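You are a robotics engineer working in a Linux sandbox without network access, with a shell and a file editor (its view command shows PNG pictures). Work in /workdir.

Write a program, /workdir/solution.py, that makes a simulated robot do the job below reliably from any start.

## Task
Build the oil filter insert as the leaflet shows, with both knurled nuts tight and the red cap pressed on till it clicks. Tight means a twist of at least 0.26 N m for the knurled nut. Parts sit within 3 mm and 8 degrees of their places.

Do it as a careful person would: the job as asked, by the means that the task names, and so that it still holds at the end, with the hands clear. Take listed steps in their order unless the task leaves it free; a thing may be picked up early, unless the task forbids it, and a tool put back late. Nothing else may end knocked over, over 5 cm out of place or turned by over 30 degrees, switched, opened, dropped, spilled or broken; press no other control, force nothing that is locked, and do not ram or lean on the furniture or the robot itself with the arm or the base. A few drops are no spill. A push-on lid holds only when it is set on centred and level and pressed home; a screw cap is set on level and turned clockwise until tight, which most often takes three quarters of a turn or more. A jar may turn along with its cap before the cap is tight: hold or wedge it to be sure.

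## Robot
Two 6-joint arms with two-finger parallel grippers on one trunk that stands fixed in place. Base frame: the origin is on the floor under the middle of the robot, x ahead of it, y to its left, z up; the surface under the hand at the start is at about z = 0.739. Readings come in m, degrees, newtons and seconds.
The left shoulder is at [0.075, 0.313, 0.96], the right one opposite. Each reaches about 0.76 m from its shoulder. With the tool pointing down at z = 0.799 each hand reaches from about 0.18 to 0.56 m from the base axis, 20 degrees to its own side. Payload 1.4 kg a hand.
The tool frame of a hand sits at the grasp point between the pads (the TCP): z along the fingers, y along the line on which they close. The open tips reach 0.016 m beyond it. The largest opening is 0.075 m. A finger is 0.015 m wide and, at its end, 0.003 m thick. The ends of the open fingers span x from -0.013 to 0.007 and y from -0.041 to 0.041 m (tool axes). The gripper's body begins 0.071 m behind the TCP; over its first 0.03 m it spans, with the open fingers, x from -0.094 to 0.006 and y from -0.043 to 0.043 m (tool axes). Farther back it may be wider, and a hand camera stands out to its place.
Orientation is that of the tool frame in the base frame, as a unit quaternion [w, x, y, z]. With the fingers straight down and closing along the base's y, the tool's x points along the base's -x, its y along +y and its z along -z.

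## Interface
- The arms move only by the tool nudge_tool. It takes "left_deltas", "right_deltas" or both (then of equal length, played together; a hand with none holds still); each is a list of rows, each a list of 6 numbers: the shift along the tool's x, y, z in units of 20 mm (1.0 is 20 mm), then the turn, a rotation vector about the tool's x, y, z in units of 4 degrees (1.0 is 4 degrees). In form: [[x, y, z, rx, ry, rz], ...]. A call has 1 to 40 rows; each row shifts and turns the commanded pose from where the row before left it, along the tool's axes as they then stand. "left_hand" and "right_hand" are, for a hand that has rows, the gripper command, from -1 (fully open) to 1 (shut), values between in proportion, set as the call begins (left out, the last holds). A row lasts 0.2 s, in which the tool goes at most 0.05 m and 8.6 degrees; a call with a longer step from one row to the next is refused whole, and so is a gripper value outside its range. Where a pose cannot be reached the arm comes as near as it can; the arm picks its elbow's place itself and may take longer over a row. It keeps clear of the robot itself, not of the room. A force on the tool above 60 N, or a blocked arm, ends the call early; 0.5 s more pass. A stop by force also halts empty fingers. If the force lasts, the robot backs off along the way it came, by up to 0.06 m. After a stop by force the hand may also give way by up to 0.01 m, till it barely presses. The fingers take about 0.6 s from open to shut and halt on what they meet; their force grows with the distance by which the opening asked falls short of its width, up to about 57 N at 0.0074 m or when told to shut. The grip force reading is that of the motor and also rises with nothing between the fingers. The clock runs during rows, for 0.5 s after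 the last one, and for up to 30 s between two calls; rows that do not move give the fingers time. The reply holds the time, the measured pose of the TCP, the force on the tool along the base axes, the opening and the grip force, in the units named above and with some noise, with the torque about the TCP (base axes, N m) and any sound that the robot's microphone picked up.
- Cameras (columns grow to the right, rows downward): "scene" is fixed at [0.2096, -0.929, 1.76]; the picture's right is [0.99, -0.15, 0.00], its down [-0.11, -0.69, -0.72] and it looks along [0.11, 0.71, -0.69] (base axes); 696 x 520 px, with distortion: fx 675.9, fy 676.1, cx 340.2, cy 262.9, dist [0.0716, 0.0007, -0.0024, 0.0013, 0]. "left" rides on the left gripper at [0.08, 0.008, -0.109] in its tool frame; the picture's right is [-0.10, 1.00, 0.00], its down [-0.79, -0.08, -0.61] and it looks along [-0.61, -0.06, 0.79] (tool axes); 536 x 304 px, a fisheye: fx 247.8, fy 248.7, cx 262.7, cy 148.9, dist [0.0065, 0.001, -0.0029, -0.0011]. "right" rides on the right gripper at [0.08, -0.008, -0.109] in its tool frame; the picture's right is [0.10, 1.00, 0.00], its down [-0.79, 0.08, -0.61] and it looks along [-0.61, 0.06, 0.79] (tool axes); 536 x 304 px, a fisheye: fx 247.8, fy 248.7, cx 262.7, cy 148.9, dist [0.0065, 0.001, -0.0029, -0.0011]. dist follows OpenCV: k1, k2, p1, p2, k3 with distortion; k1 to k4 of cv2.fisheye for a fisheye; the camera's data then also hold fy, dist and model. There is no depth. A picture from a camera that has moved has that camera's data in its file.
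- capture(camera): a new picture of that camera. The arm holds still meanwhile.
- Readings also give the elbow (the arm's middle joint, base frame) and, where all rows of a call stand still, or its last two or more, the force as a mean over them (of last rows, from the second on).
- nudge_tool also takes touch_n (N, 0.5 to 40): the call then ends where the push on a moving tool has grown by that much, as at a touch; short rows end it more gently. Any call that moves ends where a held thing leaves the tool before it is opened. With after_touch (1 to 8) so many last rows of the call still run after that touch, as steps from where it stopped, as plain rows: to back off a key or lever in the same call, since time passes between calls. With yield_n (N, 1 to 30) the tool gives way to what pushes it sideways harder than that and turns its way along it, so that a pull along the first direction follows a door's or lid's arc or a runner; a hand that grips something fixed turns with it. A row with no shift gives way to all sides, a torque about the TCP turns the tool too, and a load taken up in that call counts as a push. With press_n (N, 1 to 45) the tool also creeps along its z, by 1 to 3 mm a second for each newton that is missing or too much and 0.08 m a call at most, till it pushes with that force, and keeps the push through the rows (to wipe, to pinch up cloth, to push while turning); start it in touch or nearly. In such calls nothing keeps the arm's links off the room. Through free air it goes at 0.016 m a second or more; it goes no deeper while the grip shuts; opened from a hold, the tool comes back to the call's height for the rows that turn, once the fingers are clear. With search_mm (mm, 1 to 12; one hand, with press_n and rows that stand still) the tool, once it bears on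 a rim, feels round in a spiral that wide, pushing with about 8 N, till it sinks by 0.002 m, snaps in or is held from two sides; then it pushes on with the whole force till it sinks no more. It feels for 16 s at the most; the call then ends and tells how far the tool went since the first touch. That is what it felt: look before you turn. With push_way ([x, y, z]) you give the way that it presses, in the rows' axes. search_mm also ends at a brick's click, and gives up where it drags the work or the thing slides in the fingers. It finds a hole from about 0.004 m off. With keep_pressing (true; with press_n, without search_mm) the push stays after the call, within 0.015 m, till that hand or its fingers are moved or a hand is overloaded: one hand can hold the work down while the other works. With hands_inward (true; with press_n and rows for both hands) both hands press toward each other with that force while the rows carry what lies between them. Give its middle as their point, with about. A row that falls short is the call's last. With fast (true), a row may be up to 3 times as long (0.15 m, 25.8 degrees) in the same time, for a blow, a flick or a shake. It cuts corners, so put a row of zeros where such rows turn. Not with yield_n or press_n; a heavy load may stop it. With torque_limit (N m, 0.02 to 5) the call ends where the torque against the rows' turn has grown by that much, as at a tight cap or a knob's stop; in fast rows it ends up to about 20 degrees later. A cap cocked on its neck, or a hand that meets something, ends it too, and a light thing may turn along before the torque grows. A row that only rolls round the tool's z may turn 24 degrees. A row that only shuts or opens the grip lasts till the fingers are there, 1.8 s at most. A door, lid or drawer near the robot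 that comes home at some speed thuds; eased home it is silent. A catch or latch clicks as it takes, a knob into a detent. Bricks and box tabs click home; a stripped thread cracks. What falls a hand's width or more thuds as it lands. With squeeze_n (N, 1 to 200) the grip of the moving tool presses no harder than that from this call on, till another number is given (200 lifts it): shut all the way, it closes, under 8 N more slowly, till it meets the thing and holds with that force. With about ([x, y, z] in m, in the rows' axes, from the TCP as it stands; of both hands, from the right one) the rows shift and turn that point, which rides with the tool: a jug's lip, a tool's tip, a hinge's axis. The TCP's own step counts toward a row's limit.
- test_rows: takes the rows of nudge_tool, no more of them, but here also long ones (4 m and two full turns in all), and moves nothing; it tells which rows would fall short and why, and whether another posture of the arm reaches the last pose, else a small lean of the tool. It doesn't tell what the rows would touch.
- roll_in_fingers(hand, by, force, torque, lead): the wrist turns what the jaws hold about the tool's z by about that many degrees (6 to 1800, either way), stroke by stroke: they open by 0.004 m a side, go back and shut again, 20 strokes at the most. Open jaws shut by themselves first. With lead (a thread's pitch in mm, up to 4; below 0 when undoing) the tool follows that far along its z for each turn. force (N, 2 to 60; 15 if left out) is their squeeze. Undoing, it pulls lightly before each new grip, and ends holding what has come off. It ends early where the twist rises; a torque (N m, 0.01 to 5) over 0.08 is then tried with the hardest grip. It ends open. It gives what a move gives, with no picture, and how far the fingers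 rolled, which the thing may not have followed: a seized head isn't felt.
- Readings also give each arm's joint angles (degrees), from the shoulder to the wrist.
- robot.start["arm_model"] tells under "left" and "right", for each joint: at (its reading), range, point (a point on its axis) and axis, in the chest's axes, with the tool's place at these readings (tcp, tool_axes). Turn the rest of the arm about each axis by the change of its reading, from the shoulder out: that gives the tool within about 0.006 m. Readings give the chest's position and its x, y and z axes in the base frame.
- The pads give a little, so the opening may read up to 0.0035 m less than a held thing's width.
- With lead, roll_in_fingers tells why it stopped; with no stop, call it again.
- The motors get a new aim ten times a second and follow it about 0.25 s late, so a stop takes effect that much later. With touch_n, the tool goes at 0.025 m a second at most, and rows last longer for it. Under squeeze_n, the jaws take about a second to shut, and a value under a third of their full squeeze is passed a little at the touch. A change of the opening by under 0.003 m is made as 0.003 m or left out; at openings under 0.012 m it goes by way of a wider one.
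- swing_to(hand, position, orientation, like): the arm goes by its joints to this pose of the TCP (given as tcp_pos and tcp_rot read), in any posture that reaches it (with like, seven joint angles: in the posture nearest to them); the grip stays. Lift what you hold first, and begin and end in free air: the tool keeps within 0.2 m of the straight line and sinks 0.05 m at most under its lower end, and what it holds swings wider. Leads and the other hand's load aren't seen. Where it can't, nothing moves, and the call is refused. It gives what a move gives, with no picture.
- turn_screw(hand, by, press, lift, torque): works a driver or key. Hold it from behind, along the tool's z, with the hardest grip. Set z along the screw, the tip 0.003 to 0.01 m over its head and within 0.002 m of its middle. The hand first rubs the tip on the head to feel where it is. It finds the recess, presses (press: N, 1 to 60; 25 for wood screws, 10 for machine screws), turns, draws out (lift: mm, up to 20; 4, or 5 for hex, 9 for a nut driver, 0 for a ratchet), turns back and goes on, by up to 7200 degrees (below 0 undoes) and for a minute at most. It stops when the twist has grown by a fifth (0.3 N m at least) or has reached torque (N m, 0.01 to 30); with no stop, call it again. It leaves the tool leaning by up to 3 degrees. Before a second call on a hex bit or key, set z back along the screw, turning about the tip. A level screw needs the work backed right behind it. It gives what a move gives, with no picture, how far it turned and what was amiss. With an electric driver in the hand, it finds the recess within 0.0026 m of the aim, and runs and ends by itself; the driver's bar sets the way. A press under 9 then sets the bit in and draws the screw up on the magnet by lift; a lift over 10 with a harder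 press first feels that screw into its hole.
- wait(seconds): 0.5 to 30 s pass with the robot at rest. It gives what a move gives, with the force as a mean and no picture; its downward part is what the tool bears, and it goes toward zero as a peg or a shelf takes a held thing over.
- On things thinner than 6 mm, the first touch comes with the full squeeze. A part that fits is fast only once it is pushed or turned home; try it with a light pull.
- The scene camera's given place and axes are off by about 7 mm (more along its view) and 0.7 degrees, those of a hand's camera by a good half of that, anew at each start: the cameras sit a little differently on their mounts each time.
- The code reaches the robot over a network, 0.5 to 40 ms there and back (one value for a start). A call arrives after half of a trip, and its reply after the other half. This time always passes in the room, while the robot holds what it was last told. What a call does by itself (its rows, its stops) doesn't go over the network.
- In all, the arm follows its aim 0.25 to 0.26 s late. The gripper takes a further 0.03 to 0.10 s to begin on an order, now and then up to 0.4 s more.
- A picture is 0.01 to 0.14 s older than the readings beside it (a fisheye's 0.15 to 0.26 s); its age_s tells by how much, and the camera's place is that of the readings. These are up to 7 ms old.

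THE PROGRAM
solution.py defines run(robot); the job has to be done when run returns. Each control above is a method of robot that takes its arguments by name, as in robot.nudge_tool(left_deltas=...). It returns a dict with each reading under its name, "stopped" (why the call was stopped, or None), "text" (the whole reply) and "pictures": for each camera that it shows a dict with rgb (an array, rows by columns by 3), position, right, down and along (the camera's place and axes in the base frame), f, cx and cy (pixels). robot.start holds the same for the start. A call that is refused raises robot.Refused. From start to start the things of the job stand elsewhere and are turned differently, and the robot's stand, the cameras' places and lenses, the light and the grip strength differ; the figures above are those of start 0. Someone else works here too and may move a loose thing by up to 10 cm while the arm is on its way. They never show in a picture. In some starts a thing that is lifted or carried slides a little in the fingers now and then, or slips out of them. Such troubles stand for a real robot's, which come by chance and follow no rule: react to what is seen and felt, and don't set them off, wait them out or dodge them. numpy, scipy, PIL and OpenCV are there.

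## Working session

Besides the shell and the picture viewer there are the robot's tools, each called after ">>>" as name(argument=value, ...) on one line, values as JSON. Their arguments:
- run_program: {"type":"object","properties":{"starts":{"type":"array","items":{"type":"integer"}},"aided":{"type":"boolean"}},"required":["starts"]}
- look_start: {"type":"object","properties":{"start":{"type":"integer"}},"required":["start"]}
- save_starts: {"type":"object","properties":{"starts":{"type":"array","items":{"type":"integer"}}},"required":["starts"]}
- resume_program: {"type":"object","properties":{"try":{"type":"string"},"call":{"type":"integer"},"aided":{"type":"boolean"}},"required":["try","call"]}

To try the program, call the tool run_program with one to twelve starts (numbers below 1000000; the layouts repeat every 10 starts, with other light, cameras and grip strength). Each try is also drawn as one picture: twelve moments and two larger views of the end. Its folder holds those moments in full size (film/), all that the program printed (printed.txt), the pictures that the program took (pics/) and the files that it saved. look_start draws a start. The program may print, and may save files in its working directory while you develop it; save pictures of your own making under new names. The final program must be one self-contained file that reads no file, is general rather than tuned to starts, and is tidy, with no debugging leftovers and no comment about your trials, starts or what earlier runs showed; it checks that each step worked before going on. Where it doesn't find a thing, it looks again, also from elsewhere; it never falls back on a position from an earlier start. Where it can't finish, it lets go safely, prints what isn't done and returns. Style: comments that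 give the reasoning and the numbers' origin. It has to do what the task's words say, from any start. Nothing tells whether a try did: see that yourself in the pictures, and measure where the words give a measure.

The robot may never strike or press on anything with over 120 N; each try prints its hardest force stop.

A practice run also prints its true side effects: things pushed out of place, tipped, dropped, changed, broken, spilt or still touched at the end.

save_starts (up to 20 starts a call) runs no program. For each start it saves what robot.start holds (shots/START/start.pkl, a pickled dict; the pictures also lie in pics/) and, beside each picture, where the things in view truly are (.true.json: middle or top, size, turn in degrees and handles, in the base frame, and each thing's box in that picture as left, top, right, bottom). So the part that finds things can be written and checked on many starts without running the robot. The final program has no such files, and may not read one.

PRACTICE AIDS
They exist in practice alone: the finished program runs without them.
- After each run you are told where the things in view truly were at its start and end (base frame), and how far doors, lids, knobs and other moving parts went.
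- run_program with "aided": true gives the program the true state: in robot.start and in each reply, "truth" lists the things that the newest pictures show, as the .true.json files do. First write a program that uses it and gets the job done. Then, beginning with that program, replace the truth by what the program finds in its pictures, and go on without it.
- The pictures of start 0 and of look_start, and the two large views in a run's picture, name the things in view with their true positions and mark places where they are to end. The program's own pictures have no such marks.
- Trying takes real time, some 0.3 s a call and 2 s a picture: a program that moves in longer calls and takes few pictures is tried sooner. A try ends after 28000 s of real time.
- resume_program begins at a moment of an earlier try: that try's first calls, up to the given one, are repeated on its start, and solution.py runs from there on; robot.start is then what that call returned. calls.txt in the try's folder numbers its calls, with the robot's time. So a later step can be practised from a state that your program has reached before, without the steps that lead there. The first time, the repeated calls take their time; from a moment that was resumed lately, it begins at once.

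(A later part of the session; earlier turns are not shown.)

```bash
cd /workdir; cat dev/build.sh; cat src/a_basics.py src/b_vision.py src/c_parts.py
```

```text
#!/bin/bash
# usage: build.sh [dev main]
cd /workdir; cat src/*.py > dev/lib.py; cp dev/lib.py solution.py
[ -n "$1" ] && cat dev/$1 >> solution.py
python3 -m py_compile solution.py && wc -l solution.py
"""Builds the oil filter insert: bush, shaft, 8 candles, 2 tubes, top plate, 2 nuts, gear, cap.

The arms' readings are several degrees off, so each arm first calibrates itself on the drilled
base, which is bolted to the bench. All later work is done in the base's frame, here "the world":
origin on the bench under the middle of the base, y along the line of the two tie rods, z up.
Parts are found and measured by laying their known outlines on the edges in the pictures.
The base is too far off for a hand that points straight down, so every grasp leans; a small
planner chooses the hand, its lean and its heading for reach and clearance.
Lengths are in metres and angles in radians, unless a name or a comment says otherwise.
"""
import itertools

import cv2
import numpy as np
from scipy.ndimage import gaussian_filter1d, maximum_filter
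from scipy.sparse.csgraph import dijkstra
from scipy.spatial import ConvexHull
from scipy.spatial.distance import cdist
from scipy.spatial.transform import Rotation

MM = 1e-3
DEG = np.pi / 180
EX, EY, EZ = np.eye(3)
norm = np.linalg.norm


class Trouble(Exception):
    """A step did not work out."""


# ---------------------------------------------------------------- geometry
# A pose is a 4 x 4 matrix; most helpers also take stacks of them.

def unit(v):
    return v / (norm(v, axis=-1, keepdims=True) + 1e-12)


def turn(axis, angle):
    """Rotation matrices about coordinate axis 0, 1 or 2."""
    angle = np.asarray(angle, float)
    i, j = (axis + 1) % 3, (axis + 2) % 3
    R = np.zeros(angle.shape + (3, 3))
    R[..., axis, axis] = 1
    R[..., i, i] = R[..., j, j] = np.cos(angle)
    R[..., j, i] = np.sin(angle)
    R[..., i, j] = -np.sin(angle)
    return R


def rot_exp(v):
    return cv2.Rodrigues(np.array(v, float))[0]


def rot_log(R):
    return Rotation.from_matrix(R).as_rotvec()


def pose(p=(0, 0, 0), R=np.eye(3)):
    p, R = np.asarray(p, float), np.asarray(R, float)
    T = np.zeros(np.broadcast_shapes(p.shape[:-1], R.shape[:-2]) + (4, 4))
    T[..., :3, :3], T[..., :3, 3], T[..., 3, 3] = R, p, 1
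    return T


def inv(T):
    R = np.swapaxes(T[..., :3, :3], -1, -2)
    return pose(-(R @ T[..., :3, 3:])[..., 0], R)


def apply(T, P):
    """Points P (n x 3) carried by each pose of T."""
    return np.asarray(P, float) @ np.swapaxes(T[..., :3, :3], -1, -2) + T[..., None, :3, 3]


def point(T, p):
    return T[..., :3, :3] @ np.asarray(p, float) + T[..., :3, 3]


def shifted(T, d):
    return pose(T[..., :3, 3] + d, T[..., :3, :3])


def moved(T, d):
    """T shifted by d[:3] and turned about its own origin by the rotation vector d[3:]."""
    return pose(T[:3, 3] + d[:3], rot_exp(d[3:]) @ T[:3, :3])


def offset(A, B):
    """The d for which moved(B, d) is A."""
    return np.r_[A[:3, 3] - B[:3, 3], rot_log(A[:3, :3] @ B[:3, :3].T)]


def upright(p, yaw=0.0):
    return pose(p, turn(2, yaw))


def yaw_of(T):
    return np.arctan2(T[..., 1, 0], T[..., 0, 0])


def lean_of(T):
    return np.arccos(np.clip(T[..., 2, 2], -1, 1))


def wrap(angle, period=2 * np.pi):
    return (angle + period / 2) % period - period / 2


def ring(radius, count, z=0.0, phase=0.0):
    a = phase + np.arange(count) * 2 * np.pi / count
    return np.c_[radius * np.cos(a), radius * np.sin(a), np.full(count, z)]


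def grid(*axes):
    return np.stack(np.meshgrid(*axes, indexing="ij"), -1).reshape(-1, len(axes))


def attitude(heading, lean):
    """Tool axes with a level closing line and the fingers leaning from down toward heading."""
    return turn(2, heading) @ turn(1, np.pi - np.asarray(lean))


# ---------------------------------------------------------------- arm kinematics
# Link lengths and joint ranges are those of robot.start["arm_model"], with the right arm's
# signs. Poses here are relative to the point where the first axis meets the shoulder's level.

SHOULDER, UPPER_ARM, WRIST = 0.02, 0.264, 0.074
FOREARM, TOOL = np.array([-0.06, 0, 0.245]), np.array([0.044, 0, 0.1663])
JOINT_LOW = np.array([-148, -88, 2, -88, 2, -118]) * DEG
JOINT_HIGH = np.array([148, 118, 175, 88, 178, 118]) * DEG
STRETCHED = 22 * DEG  # the elbow is straight at 14 degrees; keep away from that


def chain(q):
    """The tool's pose, and a point on each joint's axis and its direction."""
    R1 = turn(2, q[..., 0])
    R2 = R1 @ turn(1, q[..., 1])
    R3 = R2 @ turn(1, q[..., 2])
    R4 = R3 @ turn(1, q[..., 3])
    R = R4 @ turn(0, q[..., 4] - np.pi / 2) @ turn(2, q[..., 5])
    shoulder = R1[..., 0] * SHOULDER
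    elbow = shoulder + R2[..., 2] * UPPER_ARM
    wrist = elbow + R3 @ FOREARM
    hub = wrist + R4[..., 2] * WRIST
    points = np.stack([0 * hub, shoulder, elbow, wrist, hub, hub], -2)
    axes = np.stack([R1[..., 2], R1[..., 1], R1[..., 1], R1[..., 1], R4[..., 0], R[..., 2]], -2)
    return pose(hub + R @ TOOL, R), points, axes


def joints_for(T):
    """Joint angles with the elbow up; a pose out of reach gives a straight elbow."""
    hub = T[..., :3, 3] - T[..., :3, :3] @ TOOL
    q1 = np.arctan2(hub[..., 1], hub[..., 0])
    M = turn(2, -q1) @ T[..., :3, :3]
    pitch = np.arctan2(M[..., 0, 2], M[..., 2, 2]) % (2 * np.pi)
    q5 = np.arccos(np.clip(M[..., 1, 2], -1, 1))
    N = turn(0, np.pi / 2 - q5) @ turn(1, -pitch) @ M
    x = np.hypot(hub[..., 0], hub[..., 1]) - SHOULDER - WRIST * np.sin(pitch)
    z = hub[..., 2] - WRIST * np.cos(pitch)
    a, b = UPPER_ARM, norm(FOREARM)
    bend = np.arccos(np.clip((x * x + z * z - a * a - b * b) / (2 * a * b), -1, 1))
    q2 = np.arctan2(x, z) - np.arctan2(b * np.sin(bend), a + b * np.cos(bend))
    q3 = bend + np.arctan2(-FOREARM[0], FOREARM[2])
    return np.stack([q1, q2, q3, pitch - q2 - q3, q5, np.arctan2(N[..., 1, 0], N[..., 0, 0])], -1)


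def joint_room(q):
    """How far the joint that is nearest to its end still is from it."""
    room = np.minimum(q - JOINT_LOW, JOINT_HIGH - q).min(-1)
    return np.minimum(room, (q[..., 2] - STRETCHED) / 3)


def motion_per_joint(points, axes, at):
    """6 x 6: shift of the point at, and turn, for a unit turn of each joint."""
    return np.c_[np.cross(axes, at - points), axes].T


def sag_levers(q):
    """For the three pitch joints: how far out from each the weight behind it hangs."""
    T, points, axes = chain(q)
    weight = points[..., 4, :] + 0.06 * T[..., :3, 2]
    levers = np.cross(axes[..., 1:4, :], weight[..., None, :] - points[..., 1:4, :])
    return -levers[..., 2]


# ---------------------------------------------------------------- pictures

def sample(image, uv):
    """Bilinear reading of an image at any array of pixel positions."""
    flat = uv.reshape(-1, 2).astype(np.float32)
    rows = np.zeros((-(-max(len(flat), 1) // 512) * 512, 2), np.float32)
    rows[:len(flat)] = flat
    out = cv2.remap(image, rows.reshape(-1, 512, 2), None, cv2.INTER_LINEAR,
                    borderMode=cv2.BORDER_REPLICATE)
    return out.reshape((-1,) + image.shape[2:])[:len(flat)].reshape(uv.shape[:-1] + image.shape[2:])


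def given_pose(picture):
    U, _, V = np.linalg.svd(np.array([picture["right"], picture["down"], picture["along"]]).T)
    return pose(picture["position"], U @ V)


class View:
    """A picture with its camera's pose T, and the convex pieces of the hand that block it."""

    def __init__(self, picture, T, blockers=()):
        self.picture, self.T, self.blockers = picture, T, blockers
        self.fisheye = picture["model"] == "fisheye"
        self.focus = np.array([picture["f"], picture["fy"]])
        self.middle = np.array([picture["cx"], picture["cy"]])
        self.dist = np.array(picture["dist"])
        # Blur spreads light, not grey values: only in linear light does an edge stay in place.
        self.light = (np.asarray(picture["rgb"], np.float32) / 255) ** np.float32(2.2)
        self.size = np.array(self.light.shape[1::-1])
        self._slopes = None

    @property
    def eye(self):
        return self.T[:3, 3]

    def pixels(self, P):
        X = (P - self.eye) @ self.T[:3, :3]
        k = self.dist
        if self.fisheye:
            r = np.hypot(X[..., 0], X[..., 1]) + 1e-12
            t = np.arctan2(r, X[..., 2])
            s = np.minimum(t * t, 2.0)
            xy = X[..., :2] * (t * (1 + s * (k[0] + s * (k[1] + s * (k[2] + s * k[3])))) / r)[..., None]
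        else:
            x, y = np.moveaxis(X[..., :2] / np.maximum(X[..., 2:], 1e-3), -1, 0)
            s = np.minimum(x * x + y * y, 1.0)
            grow = 1 + s * (k[0] + s * (k[1] + s * k[4]))
            xy = np.stack([x * grow + 2 * k[2] * x * y + k[3] * (s + 2 * x * x),
                           y * grow + k[2] * (s + 2 * y * y) + 2 * k[3] * x * y], -1)
        return xy * self.focus + self.middle

    def pixel_rates(self, P):
        """Pixels of the points, and how they move per metre (n x 2 x 3)."""
        uv = self.pixels(P)
        return uv, np.stack([(self.pixels(P + 1e-5 * e) - uv) * 1e5 for e in np.eye(3)], -1)

    def framed(self, uv, border=2.0):
        inside = ((uv > border) & (uv < self.size - 1 - border)).all(-1)
        if self.fisheye:  # its corners are black
            inside &= norm(uv - self.size / 2, axis=-1) < self.size[0] / 2 - border
        return inside

    def slopes(self):
        """Relative change of each colour per pixel, across and down (rows x columns x 3 x 2)."""
        if self._slopes is None:
            soft = cv2.GaussianBlur(self.light, (0, 0), 0.8)
            level = cv2.GaussianBlur(self.light, (0, 0), 1.5) + DARKNESS
            self._slopes = [cv2.Sobel(soft, -1, *d, scale=1 / 8) / level for d in ((1, 0), (0, 1))]
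        return self._slopes

    def sees(self, P, columns=()):
        """Which points are in the picture and not behind the hand or one of the columns."""
        free = self.framed(self.pixels(P))
        way = self.eye - P
        for planes in self.blockers:
            planes = planes @ inv(self.T)
            start, rate = P @ planes[:, :3].T + planes[:, 3], way @ planes[:, :3].T
            cut = -start / np.where(abs(rate) < 1e-9, 1e-9, rate)
            enter = np.where(rate <= -1e-9, cut, 0).max(1, initial=0)
            free &= enter >= np.where(rate > -1e-9, cut, 1).min(1, initial=1)
        if len(columns):
            free &= ~pierces(P, way, np.asarray(columns)).any(1)
        return free


DARKNESS = 0.012  # linear light below which a picture is mostly grain


def pierces(P, way, columns):
    """Whether the stretch from P to P + way runs through each column (foot, axis, height, radius)."""
    foot, axis, height, radius = columns[:, :3], columns[:, 3:6], columns[:, 6], columns[:, 7]
    rel = P[:, None] - foot
    z, dz = (rel * axis).sum(-1), way @ axis.T
    dz = np.where(abs(dz) < 1e-9, 1e-9, dz)
    a = (way * way).sum(-1)[:, None] - dz * dz + 1e-12
    b = (rel * way[:, None]).sum(-1) - z * dz
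    square = b * b - a * ((rel * rel).sum(-1) - z * z - radius ** 2)
    root = np.sqrt(np.maximum(square, 0))
    enter = np.maximum(np.maximum((-b - root) / a, np.minimum(-z / dz, (height - z) / dz)), 0)
    leave = np.minimum(np.minimum((-b + root) / a, np.maximum(-z / dz, (height - z) / dz)), 1)
    return (square > 0) & (enter < leave)


# An outline is an array with a row for each point on an edge: its place (3), the edge's
# direction (3), the direction out of the thing (3), and whether it is brighter outside (1),
# darker (-1) or may be either (0).

def circle_edge(radius, z, centre=(0, 0), brighter=0, pitch=2 * MM):
    out = ring(1.0, int(np.clip(2 * np.pi * radius / pitch, 12, 90)))
    return np.c_[out * radius + [*centre, z], np.cross(EZ, out), out, np.full(len(out), brighter)]


def line_edge(a, b, out, brighter=0, pitch=2.5 * MM):
    a, b = np.asarray(a, float), np.asarray(b, float)
    count = int(np.clip(norm(b - a) / pitch, 2, 30))
    t = (np.arange(count)[:, None] + 0.5) / count
    return np.c_[a + t * (b - a), np.tile(np.r_[unit(b - a), out, brighter], (count, 1))]


def carried(T, outline):
    R = T[:3, :3].T
    return np.c_[apply(T, outline[:, :3]), outline[:, 3:6] @ R, outline[:, 6:9] @ R, outline[:, 9]]


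def carry_columns(T, columns):
    return np.c_[apply(T, columns[:, :3]), columns[:, 3:6] @ T[:3, :3].T, columns[:, 6:]]


def across(view, outline):
    """Pixels of an outline, its outward normals in the picture, and the pixels' rates."""
    uv, rates = view.pixel_rates(outline[:, :3])
    along = unit((rates @ outline[:, 3:6, None])[..., 0])
    normal = np.c_[-along[:, 1], along[:, 0]]
    outward = ((rates @ outline[:, 6:9, None])[..., 0] * normal).sum(1)
    return uv, normal * np.where(outward < 0, -1, 1)[:, None], rates


def find_edges(view, outline, window):
    """How many pixels outside of each outline point the picture's edge lies, how surely (0 to 1),
    and how many pixels the point moves that way per metre."""
    uv, normal, rates = across(view, outline)
    steps = np.arange(-window - 3, window + 3.01, 0.5)
    line = uv[:, None] + normal[:, None] * steps[:, None]
    beside = (normal[:, ::-1] * [1, -1])[:, None] * 0.8
    profile = sum(sample(view.light, line + k * beside) for k in (-1, 0, 1)) / 3
    level = profile.mean(1, keepdims=True)
    level = (level + level.mean(2, keepdims=True)) / 2 + DARKNESS
    slope = 2 * gaussian_filter1d(profile / level, 1.5, axis=1, order=1)
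    size = np.sqrt((slope ** 2).mean(2))
    peak = (size[:, 1:-1] > size[:, :-2]) & (size[:, 1:-1] >= size[:, 2:])
    peak &= (slope.mean(2)[:, 1:-1] * outline[:, 9:] >= 0) & (abs(steps[1:-1]) <= window)
    # A step of a tenth in brightness gives 0.04 a pixel, which is just above grain and wood figure.
    sure = size[:, 1:-1] ** 2 / (size[:, 1:-1] ** 2 + 0.05 ** 2) * peak
    best = (sure * size[:, 1:-1] ** 0.5 * np.exp(-(steps[1:-1] / window) ** 2)).argmax(1)
    row = np.arange(len(uv))
    a, b, c = (size[row, best + k] for k in range(3))
    found = steps[best + 1] + 0.25 * np.clip((a - c) / np.minimum(a - 2 * b + c, -1e-9), -2, 2)
    return found, sure[row, best], (normal[:, :, None] * rates).sum(1)


def edge_strength(view, uv, normal, brighter):
    """0 to 1: how clear an edge with this normal the picture has at each pixel position."""
    gx, gy = (sample(s, uv) for s in view.slopes())
    nx, ny = normal[..., :1].astype(np.float32), normal[..., 1:].astype(np.float32)
    slope, cross = gx * nx + gy * ny, gy * nx - gx * ny
    size = np.maximum((slope ** 2 - 2 * cross ** 2).mean(-1), 0)
    return size / (size + 0.07 ** 2) * (slope.mean(-1) * brighter >= 0) * view.framed(uv)


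def best_shift(views, outline_of, T, shifts):
    """T moved by the one of the shifts at which its outline meets the most edges."""
    total, count = np.zeros(len(shifts)), 0
    for view in views:
        outline = outline_of(view, T)
        outline = outline[::len(outline) // 120 + 1]
        if len(outline):
            _, normal, _ = across(view, outline)
            uv = view.pixels(outline[:, :3] + shifts[:, None])
            total += edge_strength(view, uv, normal, outline[:, 9]).sum(1)
            count += len(outline)
    return shifted(T, shifts[total.argmax()]), total.max() / max(count, 1)


class Fit:
    """Lays an outline on the edges in the views, starting at the pose start.

    outline_of(view, T) gives the visible outline; prior is the inverse covariance (6 x 6) of the
    pose about expected. Afterwards T is the pose, support the share of the outline that has an
    edge within a pixel, and H and g are the normal equations of the pictures alone at T.
    """
    PIXEL = 0.45  # neighbouring points err together, so this is about twice their scatter

    def __init__(self, views, outline_of, expected, prior, start=None, windows=(5, 3, 2, 1.5, 1.5)):
        self.T = expected if start is None else start
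        self.H, self.g, self.support, self.count = np.zeros((6, 6)), np.zeros(6), 0.0, 0
        for window in windows:
            rows = []
            for view in views:
                outline = outline_of(view, self.T)
                if len(outline):
                    found, sure, rate = find_edges(view, outline, window)
                    rows.append(np.c_[found, sure, rate, np.cross(outline[:, :3] - self.T[:3, 3], rate)])
            if not rows:
                return
            rows = np.vstack(rows)
            found, sure, J = rows[:, 0], rows[:, 1], rows[:, 2:]
            pull, step = prior @ offset(expected, self.T), np.zeros(6)
            for scale in np.linspace(0.8, 0.4, 5) * window:
                weight = sure / (1 + ((found - J @ step) / scale) ** 2) ** 2 / self.PIXEL ** 2
                self.H = J.T @ (J * weight[:, None])
                step = np.linalg.solve(self.H + prior, J.T @ (weight * found) + pull)
            self.T = moved(self.T, step)
            left = found - J @ step
            self.g = J.T @ (weight * left)
            self.count, self.support = len(left), float((sure * (abs(left) < 1)).mean())
        self.spread = np.sqrt(np.diag(np.linalg.inv(self.H + prior)))


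def belief(shift, tilt, R=np.eye(3)):
    """Inverse covariance of a pose from its spreads along and about the axes R."""
    P = np.zeros((6, 6))
    P[:3, :3] = R / np.broadcast_to(shift, 3) ** 2 @ R.T
    P[3:, 3:] = R / np.broadcast_to(tilt, 3) ** 2 @ R.T
    return P


class Shape:
    """A thing that is round about its z axis, measured in mm from its lowest point.

    sections are (from z, to z, radius there, radius here), circles are (z, radius) of the rims and
    colour borders that show, bores are (z, radius) of dark holes; more is any further outline.
    """

    def __init__(self, name, sections, circles=(), bores=(), more=(), sides=None):
        self.name = name
        self.sections = np.array(sections, float) * MM
        self.sides = self.sections if sides is None else self.sections[list(sides)]
        self.height, self.radius = self.sections[:, 1].max(), self.sections[:, 2:].max()
        edges = [circle_edge(r * MM, z * MM) for z, r in circles]
        edges += [circle_edge(r * MM, z * MM, brighter=1) for z, r in bores]
        self.edges = np.vstack(edges + list(more) + [np.zeros((0, 10))])

    def columns(self, T, grow=0.0):
        low, high, radius = self.sections[:, 0], self.sections[:, 1], self.sections[:, 2:]
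        radius = radius.max(1) if grow >= 0 else radius.min(1)
        return np.c_[T[:3, 3] + np.outer(low - grow, T[:3, 2]), np.tile(T[:3, 2], (len(low), 1)),
                     high - low + 2 * grow, radius + grow]

    def outline(self, view, T, others=()):
        """The edges that show in the view with the thing at T among other columns."""
        eye = point(inv(T), view.eye)
        far, bearing = np.hypot(eye[0], eye[1]) + 1e-9, np.arctan2(eye[1], eye[0])
        edges = [self.edges]
        for low, high, r0, r1 in self.sides:
            grazing = (r0 + (eye[2] - low) * (r1 - r0) / (high - low)) / far
            for side in (-1, 1) if abs(grazing) < 0.9 else ():
                out = turn(2, bearing + side * np.arccos(grazing))[:, 0]
                edges.append(line_edge(out * r0 + EZ * low, out * r1 + EZ * high, out))
        outline = carried(T, np.vstack(edges))
        hiding = np.vstack([self.columns(T, -0.15 * MM), np.reshape(others, (-1, 8))])
        return outline[view.sees(outline[:, :3], hiding)]


# ---------------------------------------------------------------- the kit
DISC_TOP = 40 * MM
PITCH_RADIUS = 60 * MM
STATIONS = ring(PITCH_RADIUS, 10, phase=np.pi / 2)[:, :2]
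ROD_PLACES, SOCKETS = STATIONS[[0, 5]], STATIONS[[1, 2, 3, 4, 6, 7, 8, 9]]
BASE = Shape("base", [(6, 40, 78, 78)], circles=[(40, 78)], bores=[(40, 12.3)], sides=[],
             more=[circle_edge(8.3 * MM, DISC_TOP, s, 1) for s in SOCKETS])
ROD = Shape("rod", [(0, 120, 4, 4)])
```

```bash
cd /workdir; cat src/d_hand.py src/e_model.py src/f_arm.py
```

```text
# ---------------------------------------------------------------- the hand
# Tool frame, mm. The spans are those of the robot's description; the fingers' taper, the
# camera's stalk and the motor were measured in pictures of one hand taken by the other.

OPEN = 75 * MM
FINGER = np.array([  # corners of one finger: x, thickness from the pad outward, z
    [4, 0, 16], [-3, -0.6, 16], [4, 2, 16], [-3, 2, 16], [7, 0, 8], [7, 3, 8], [7, 23, -54],
    [7, 23, -66], [7, 3, -66], [-90, 3, -66], [-90, 23, -66], [-90, 3, -60], [-90, 23, -60]]) * MM
BODY = grid([-94, 7], [-43, 43], [-60, -125]) * MM
FINGER_EDGES = np.array([  # the edges of a finger that the hand's camera sees against the room
    [[7, 2.4, 11], [7, 5.9, -8]], [[7, 6.6, -14], [7, 15.1, -34]], [[-8, -0.6, 9], [-52, 2.6, -36]]]) * MM


def hand_blockers(width, camera):
    """Fingers and body as convex pieces (rows of plane equations) in the camera's frame."""
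    pieces = [(FINGER + EY * width / 2) * [1, side, 1] for side in (-1, 1)] + [BODY]
    planes = [ConvexHull(apply(inv(camera), corners)).equations for corners in pieces]
    return [np.unique(p.round(6), axis=0) - [0, 0, 0, 0.5 * MM] for p in planes]


def finger_outline(width):
    edges = []
    for side in (-1, 1):
        for (a, b), out in zip(FINGER_EDGES, (1, 1, -1)):
            a, b = ((p + EY * width / 2) * [1, side, 1] for p in (a, b))
            edges.append(line_edge(a, b, EY * side * out, 1, 1.5 * MM))
    return np.vstack(edges)


# For clearance the hand is a set of balls: rows of x, y, z and radius.

def ball_row(a, b, radius, count):
    return np.c_[np.linspace(a, b, count), np.full(count, radius)]


FINGER_BALLS = np.vstack([  # z, thickness there, and the x of both edges
    ball_row([front - t / 2, t / 2, z], [back + t / 2, t / 2, z], t / 2, count)
    for z, t, front, back, count in [
        (14.5, 3, 5, -4, 2), (9, 3.2, 7, -9, 3), (2, 4.4, 7, -16, 4), (-6, 5.8, 7, -24, 5),
        (-15, 7.5, 7, -33, 5), (-25, 11, 7, -43, 5), (-36, 16, 7, -56, 5), (-52, 23, 7, -95, 7)]]) * MM
BODY_BALLS = np.vstack(
    [ball_row([1, -38, z], [1, 38, z], 6, 7) for z in (-70, -95)]                    # the rail's edges
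    + [ball_row([x, -28, -84], [x, 28, -84], 18, 3) for x in (-15, -46, -78)]        # the rail
    + [ball_row([-44, 0, -120], [-44, 0, -170], 38, 3),                              # the motors
       ball_row([0, 0, -122], [66, 0, -122], 10, 6),                                 # the stalk
       ball_row([88, -9, -120], [88, 9, -120], 17, 3)]) * MM                         # the camera


def hand_balls(width):
    finger = FINGER_BALLS + [0, width / 2, 0, 0]
    return np.vstack([finger, finger * [1, -1, 1, 1], BODY_BALLS])

# ---------------------------------------------------------------- calibration

class ArmModel:
    """Where an arm's tool and camera truly are in the world, given its joint readings.

    Unknown are the arm's stand (6), the zero of each joint (6), the camera's place on the tool (6)
    and the sag of the pitch joints (3). They are fitted to sightings of the base and the fingers.
    """
    SPREAD = np.r_[[60 * MM] * 2, 12 * MM, [0.5 * DEG] * 2, 6 * DEG, [3 * DEG] * 6,
                   [5 * MM] * 3, [0.6 * DEG] * 3, [1.5 * DEG] * 3]
    PLAY = 0.07 * DEG  # what stays unexplained at each joint, from one posture to the next

    def __init__(self, stand, mount):
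        self.given_stand, self.given_mount = stand, mount
        self.x, self.sightings, self.fingers = np.zeros(21), [], []
        self.trim, self.trim_at = np.zeros(6), np.zeros(6)
        self.solve()

    def bend(self, q):
        """True joint angles less their readings. The trim only holds near where it was seen."""
        bend = self.x[6:12] + self.trim * np.exp(-((q - self.trim_at) ** 2).sum(-1, keepdims=True)
                                                 / (12 * DEG) ** 2)
        bend[..., 1:4] += self.x[18:] * sag_levers(q)
        return bend

    def links(self, q):
        T, points, axes = chain(q + self.bend(q))
        return self.stand @ T, apply(self.stand, points), axes @ self.stand[:3, :3].T

    def tool(self, q):
        return self.links(q)[0]

    def camera(self, q):
        return self.tool(q) @ self.mount

    def joints(self, T):
        """The readings at which the tool is at T, and the room that the joints then have."""
        true = joints_for(inv(self.stand) @ T)
        q = true - self.bend(true - self.x[6:12])
        return q, np.minimum(joint_room(q), (true[..., 2] - STRETCHED) / 3)

    def rates(self, q):
        """How the base would seem to move with each unknown (6 x 21), and the covariance of
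        that motion which comes from the joints' play."""
        T, points, axes = self.links(q)
        joints = motion_per_joint(points, axes, 0)
        frames = ((np.eye(3), self.stand[:3, 3]), (T[:3, :3], point(T, self.mount[:3, 3])))
        stand, mount = (np.c_[np.vstack([R, 0 * R]), motion_per_joint(at, R.T, 0)] for R, at in frames)
        J = np.c_[stand, joints, mount, joints[:, 1:4] * sag_levers(q)]
        return J, joints @ joints.T * self.PLAY ** 2

    def base_belief(self, q):
        J, play = self.rates(q)
        return np.linalg.inv(J @ self.covariance @ J.T + 2 * play + np.eye(6) * 1e-8)

    def news(self, q):
        """How much a sighting of the base from q would tell."""
        J, play = self.rates(q)
        play += np.eye(6) * 1e-7
        return np.linalg.slogdet(J @ self.covariance @ J.T + play)[1] - np.linalg.slogdet(play)[1]

    def add_base(self, q, camera, fit):
        self.sightings.append((q, inv(camera) @ fit.T, fit.H, fit.g))
        self.solve()

    def add_fingers(self, camera, fit):
        self.fingers.append((inv(camera) @ fit.T, fit.H, fit.g))
        self.solve()

    def solve(self):
        self.trim = np.zeros(6)
        for _ in range(3):
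            self.stand = moved(self.given_stand, self.x[:6])
            self.mount = moved(self.given_mount, self.x[12:18])
            A = np.diag(self.SPREAD ** -2)
            b = A @ self.x
            for seen, H, g in self.fingers:
                J = np.c_[np.zeros((6, 12)), np.eye(6), np.zeros((6, 3))]
                J[:3, 15:18] = np.cross(np.eye(3), -self.mount[:3, 3]).T
                soft = np.linalg.inv(np.eye(6) + H @ FINGER_DOUBT)
                A += J.T @ soft @ H @ J
                b += J.T @ soft @ (H @ offset(self.mount @ seen, np.eye(4)) + g)
            for q, seen, H, g in self.sightings:
                J, play = self.rates(q)
                soft = np.linalg.inv(np.eye(6) + H @ play)
                pull = soft @ (H @ offset(self.camera(q) @ seen, np.eye(4)) + g)
                A += J.T @ soft @ H @ J
                b += J.T @ pull
            self.covariance = np.linalg.inv(A)
            self.x = self.x - self.covariance @ b
        if self.sightings:
            self.trim, self.trim_at = -self.PLAY ** 2 * J[:, 6:12].T @ pull, q


FINGER_DOUBT = np.diag(np.r_[0.3 * MM, 0.2 * MM, 0.7 * MM, [0.25 * DEG] * 3] ** 2)


def coarse_base(view, reach):
    """The base's rough pose, at most reach from the world's origin, by its nine dark holes."""
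    holes = np.c_[np.vstack([SOCKETS, [0, 0]]), np.full(9, DISC_TOP)]
    radii = np.array([0, 1, 1, 1, 1]) * np.r_[[12.5] * 8, 20][:, None] * MM
    spots = holes[:, None] + radii[..., None] * ring(1.0, 4)[[0, 0, 1, 2, 3]]
    side = np.arange(-reach, reach + MM, 3 * MM)
    shifts = grid(side, side, [0.0])
    grey = cv2.GaussianBlur(view.light.mean(2), (0, 0), 1.2) + DARKNESS
    best = (-np.inf, None)
    for yaw, nearer in itertools.product(np.arange(-15, 16, 5) * DEG, (-0.08, 0, 0.08)):
        T = upright(nearer * view.eye, yaw)
        light = sample(grey, view.pixels(apply(T, spots) + shifts[:, None, None]))
        score = np.clip(1 - light[..., 0] / np.sort(light[..., 1:])[..., 1], -0.5, 1).mean(1)
        if score.max() > best[0]:
            best = (score.max(), shifted(T, shifts[score.argmax()]))
    return best[1]

# ---------------------------------------------------------------- one arm

class Arm:
    """Moves one arm in the world. Postures q are joint readings, with the right arm's signs."""
    ROW_SHIFT, ROW_TURN = 28 * MM, 6 * DEG  # well inside a row's limits of 50 mm and 8.6 degrees
    REST = 3  # still rows at the end of a move; with fewer the arm is still swinging when read

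    def __init__(self, robot, name, world):
        self.robot, self.name, self.side = robot, name, 1 if name == "left" else -1
        self.foot = np.array(robot.start["chest position"]) + [0.06, 0.3 * self.side, 0]
        self.read(robot.start)
        self.aim, self.opening = self.q, OPEN
        self.first_picture = robot.start["pictures"][name]
        mount = inv(self.read_pose) @ given_pose(self.first_picture)
        self.model = ArmModel(pose(self.foot - world), mount)
        self.held, self.grip = None, None  # the thing in the fingers, and its pose in the tool's frame

    def read(self, reply):
        """Takes in a reply. Joint angles and tool pose are both rounded, so they are merged."""
        self.reply = reply
        self.width = reply[self.name + "_width"]
        w, *xyz = reply[self.name + "_tcp_rot"]
        self.read_pose = pose(reply[self.name + "_tcp_pos"], Rotation.from_quat([*xyz, w]).as_matrix())
        q = np.delete(reply[self.name + "_joint angles"], 2) * DEG
        if self.side > 0:
            q = q * [-1, 1, 1, 1, -1, -1] + [0, 0, 0, 0, np.pi, 0]
        T, points, axes = chain(q)
        J = motion_per_joint(points, axes, T[:3, 3])
        rounding = np.diag(np.r_[[0.1 * MM] * 3, [0.04 * DEG] * 3] ** 2) / (0.035 * DEG) ** 2
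        self.q = q + J.T @ np.linalg.solve(J @ J.T + rounding, offset(self.read_pose, shifted(T, self.foot)))

    @property
    def tool(self):
        return self.model.tool(self.q)

    def send(self, postures, opening=None, **options):
        """One row for each posture. Returns why the robot stopped early, if it did."""
        if opening is not None:
            self.opening = opening
            options[self.name + "_hand"] = float(np.clip(1 - 2 * opening / OPEN, -1, 1))
        for first in range(0, len(postures), 40):
            part = np.vstack([self.aim, postures[first:first + 40]])
            T = chain(part)[0]
            steps = inv(T[:-1]) @ T[1:]
            rows = np.c_[steps[:, :3, 3] / (20 * MM), rot_log(steps[:, :3, :3]) / (4 * DEG)]
            options[self.name + "_deltas"] = rows.round(5).tolist()
            self.read(self.robot.nudge_tool(**options))
            self.aim = part[-1]
            if self.reply["stopped"]:
                self.aim = self.q
                return self.reply["stopped"]
        return None

    def rest(self, rows=1, **options):
        return self.send([self.aim] * rows, **options)

    def rows_to(self, a, b):
        """Postures from a to b that start and end gently."""
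        T = chain(np.linspace(a, b, 9))[0]
        steps = inv(T[:-1]) @ T[1:]
        count = 8 * max(norm(steps[:, :3, 3], axis=1).max() / self.ROW_SHIFT,
                        norm(rot_log(steps[:, :3, :3]), axis=1).max() / self.ROW_TURN)
        speed = np.r_[0.3, 0.7, np.ones(int(count)), 0.7, 0.3]
        return list(a + np.outer(np.cumsum(speed) / speed.sum(), b - a))

    def follow(self, corners, **options):
        """Goes through free air by way of these postures."""
        corners = [self.aim, *corners]
        rows = [q for a, b in zip(corners, corners[1:]) for q in self.rows_to(a, b)]
        stopped = self.send(rows + rows[-1:] * self.REST, **options)
        if not stopped and abs(self.q - self.aim).max() > 4 * DEG:
            stopped, self.aim = "the arm fell short", self.q
        # The robot's own aim is not told, and rounding lets this copy of it drift.
        self.aim = self.aim + 0.3 * (self.q - self.aim)
        return stopped

    def line(self, T, start, step):
        """Postures along the straight line from the pose start to T."""
        d = offset(T, start)
        count = int(max(norm(d[:3]) / step, norm(d[3:]) / self.ROW_TURN) + 0.999) or 1
        q, room = self.model.joints(np.array([moved(start, d * k / count) for k in range(1, count + 1)]))
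        if room.min() < -1 * DEG:
            raise Trouble(f"the {self.name} arm does not reach there")
        return list(q)

    def glide(self, T, step=8 * MM, **options):
        """Moves the aim along a straight line to T, by at most step a row."""
        rows = self.line(T, self.model.tool(self.aim), step)
        return self.send(rows + rows[-1:] * self.REST, **options)

    def settle(self, T, at=(0, 0, 0), within=0.6 * MM, tries=4):
        """Works against the joints' friction until the point at of the tool is where it is at T."""
        goal = self.model.joints(T)[0]
        for _ in range(tries):
            miss = (point(T, at) - point(self.tool, at)) * [1, 1, 0.5]
            if norm(miss) < within:
                break
            # The aim never needs to lead by more than the friction's dead band.
            aim = self.q + np.clip(self.aim + goal - 2 * self.q, -1.2 * DEG, 1.2 * DEG)
            self.send([aim] * (1 + self.REST))

    def view(self, picture):
        return View(picture, self.model.camera(self.q), hand_blockers(self.width, self.model.mount))

    def look(self):
        """A new picture. It is a quarter of a second old, so the arm first stands that long."""
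        self.read(self.robot.wait(seconds=0.5))
        return self.view(self.robot.capture(camera=self.name)["pictures"][self.name])

    def balls(self, q, width):
        """The hand, the arm's links and the held thing as balls in the world, for each posture."""
        T, points, _ = self.model.links(q)
        own = hand_balls(width)
        if self.held:
            load = self.held.shape.balls
            own = np.vstack([own, np.c_[apply(self.grip, load[:, :3]), load[:, 3]]])
        centres = np.concatenate([apply(T, own[:, :3]), LINK_BALLS @ points[..., 1:5, :]], -2)
        return centres, np.r_[own[:, 3], [45 * MM] * len(LINK_BALLS)]


# Balls on the links, as blends of shoulder, elbow, wrist and the hand's hub.
LINK_BALLS = np.vstack([np.linspace([0.4, 0.6, 0, 0], [0, 1, 0, 0], 2),
                        np.linspace([0, 0.8, 0.2, 0], [0, 0, 1, 0], 5), [0, 0, 0.5, 0.5]])
```

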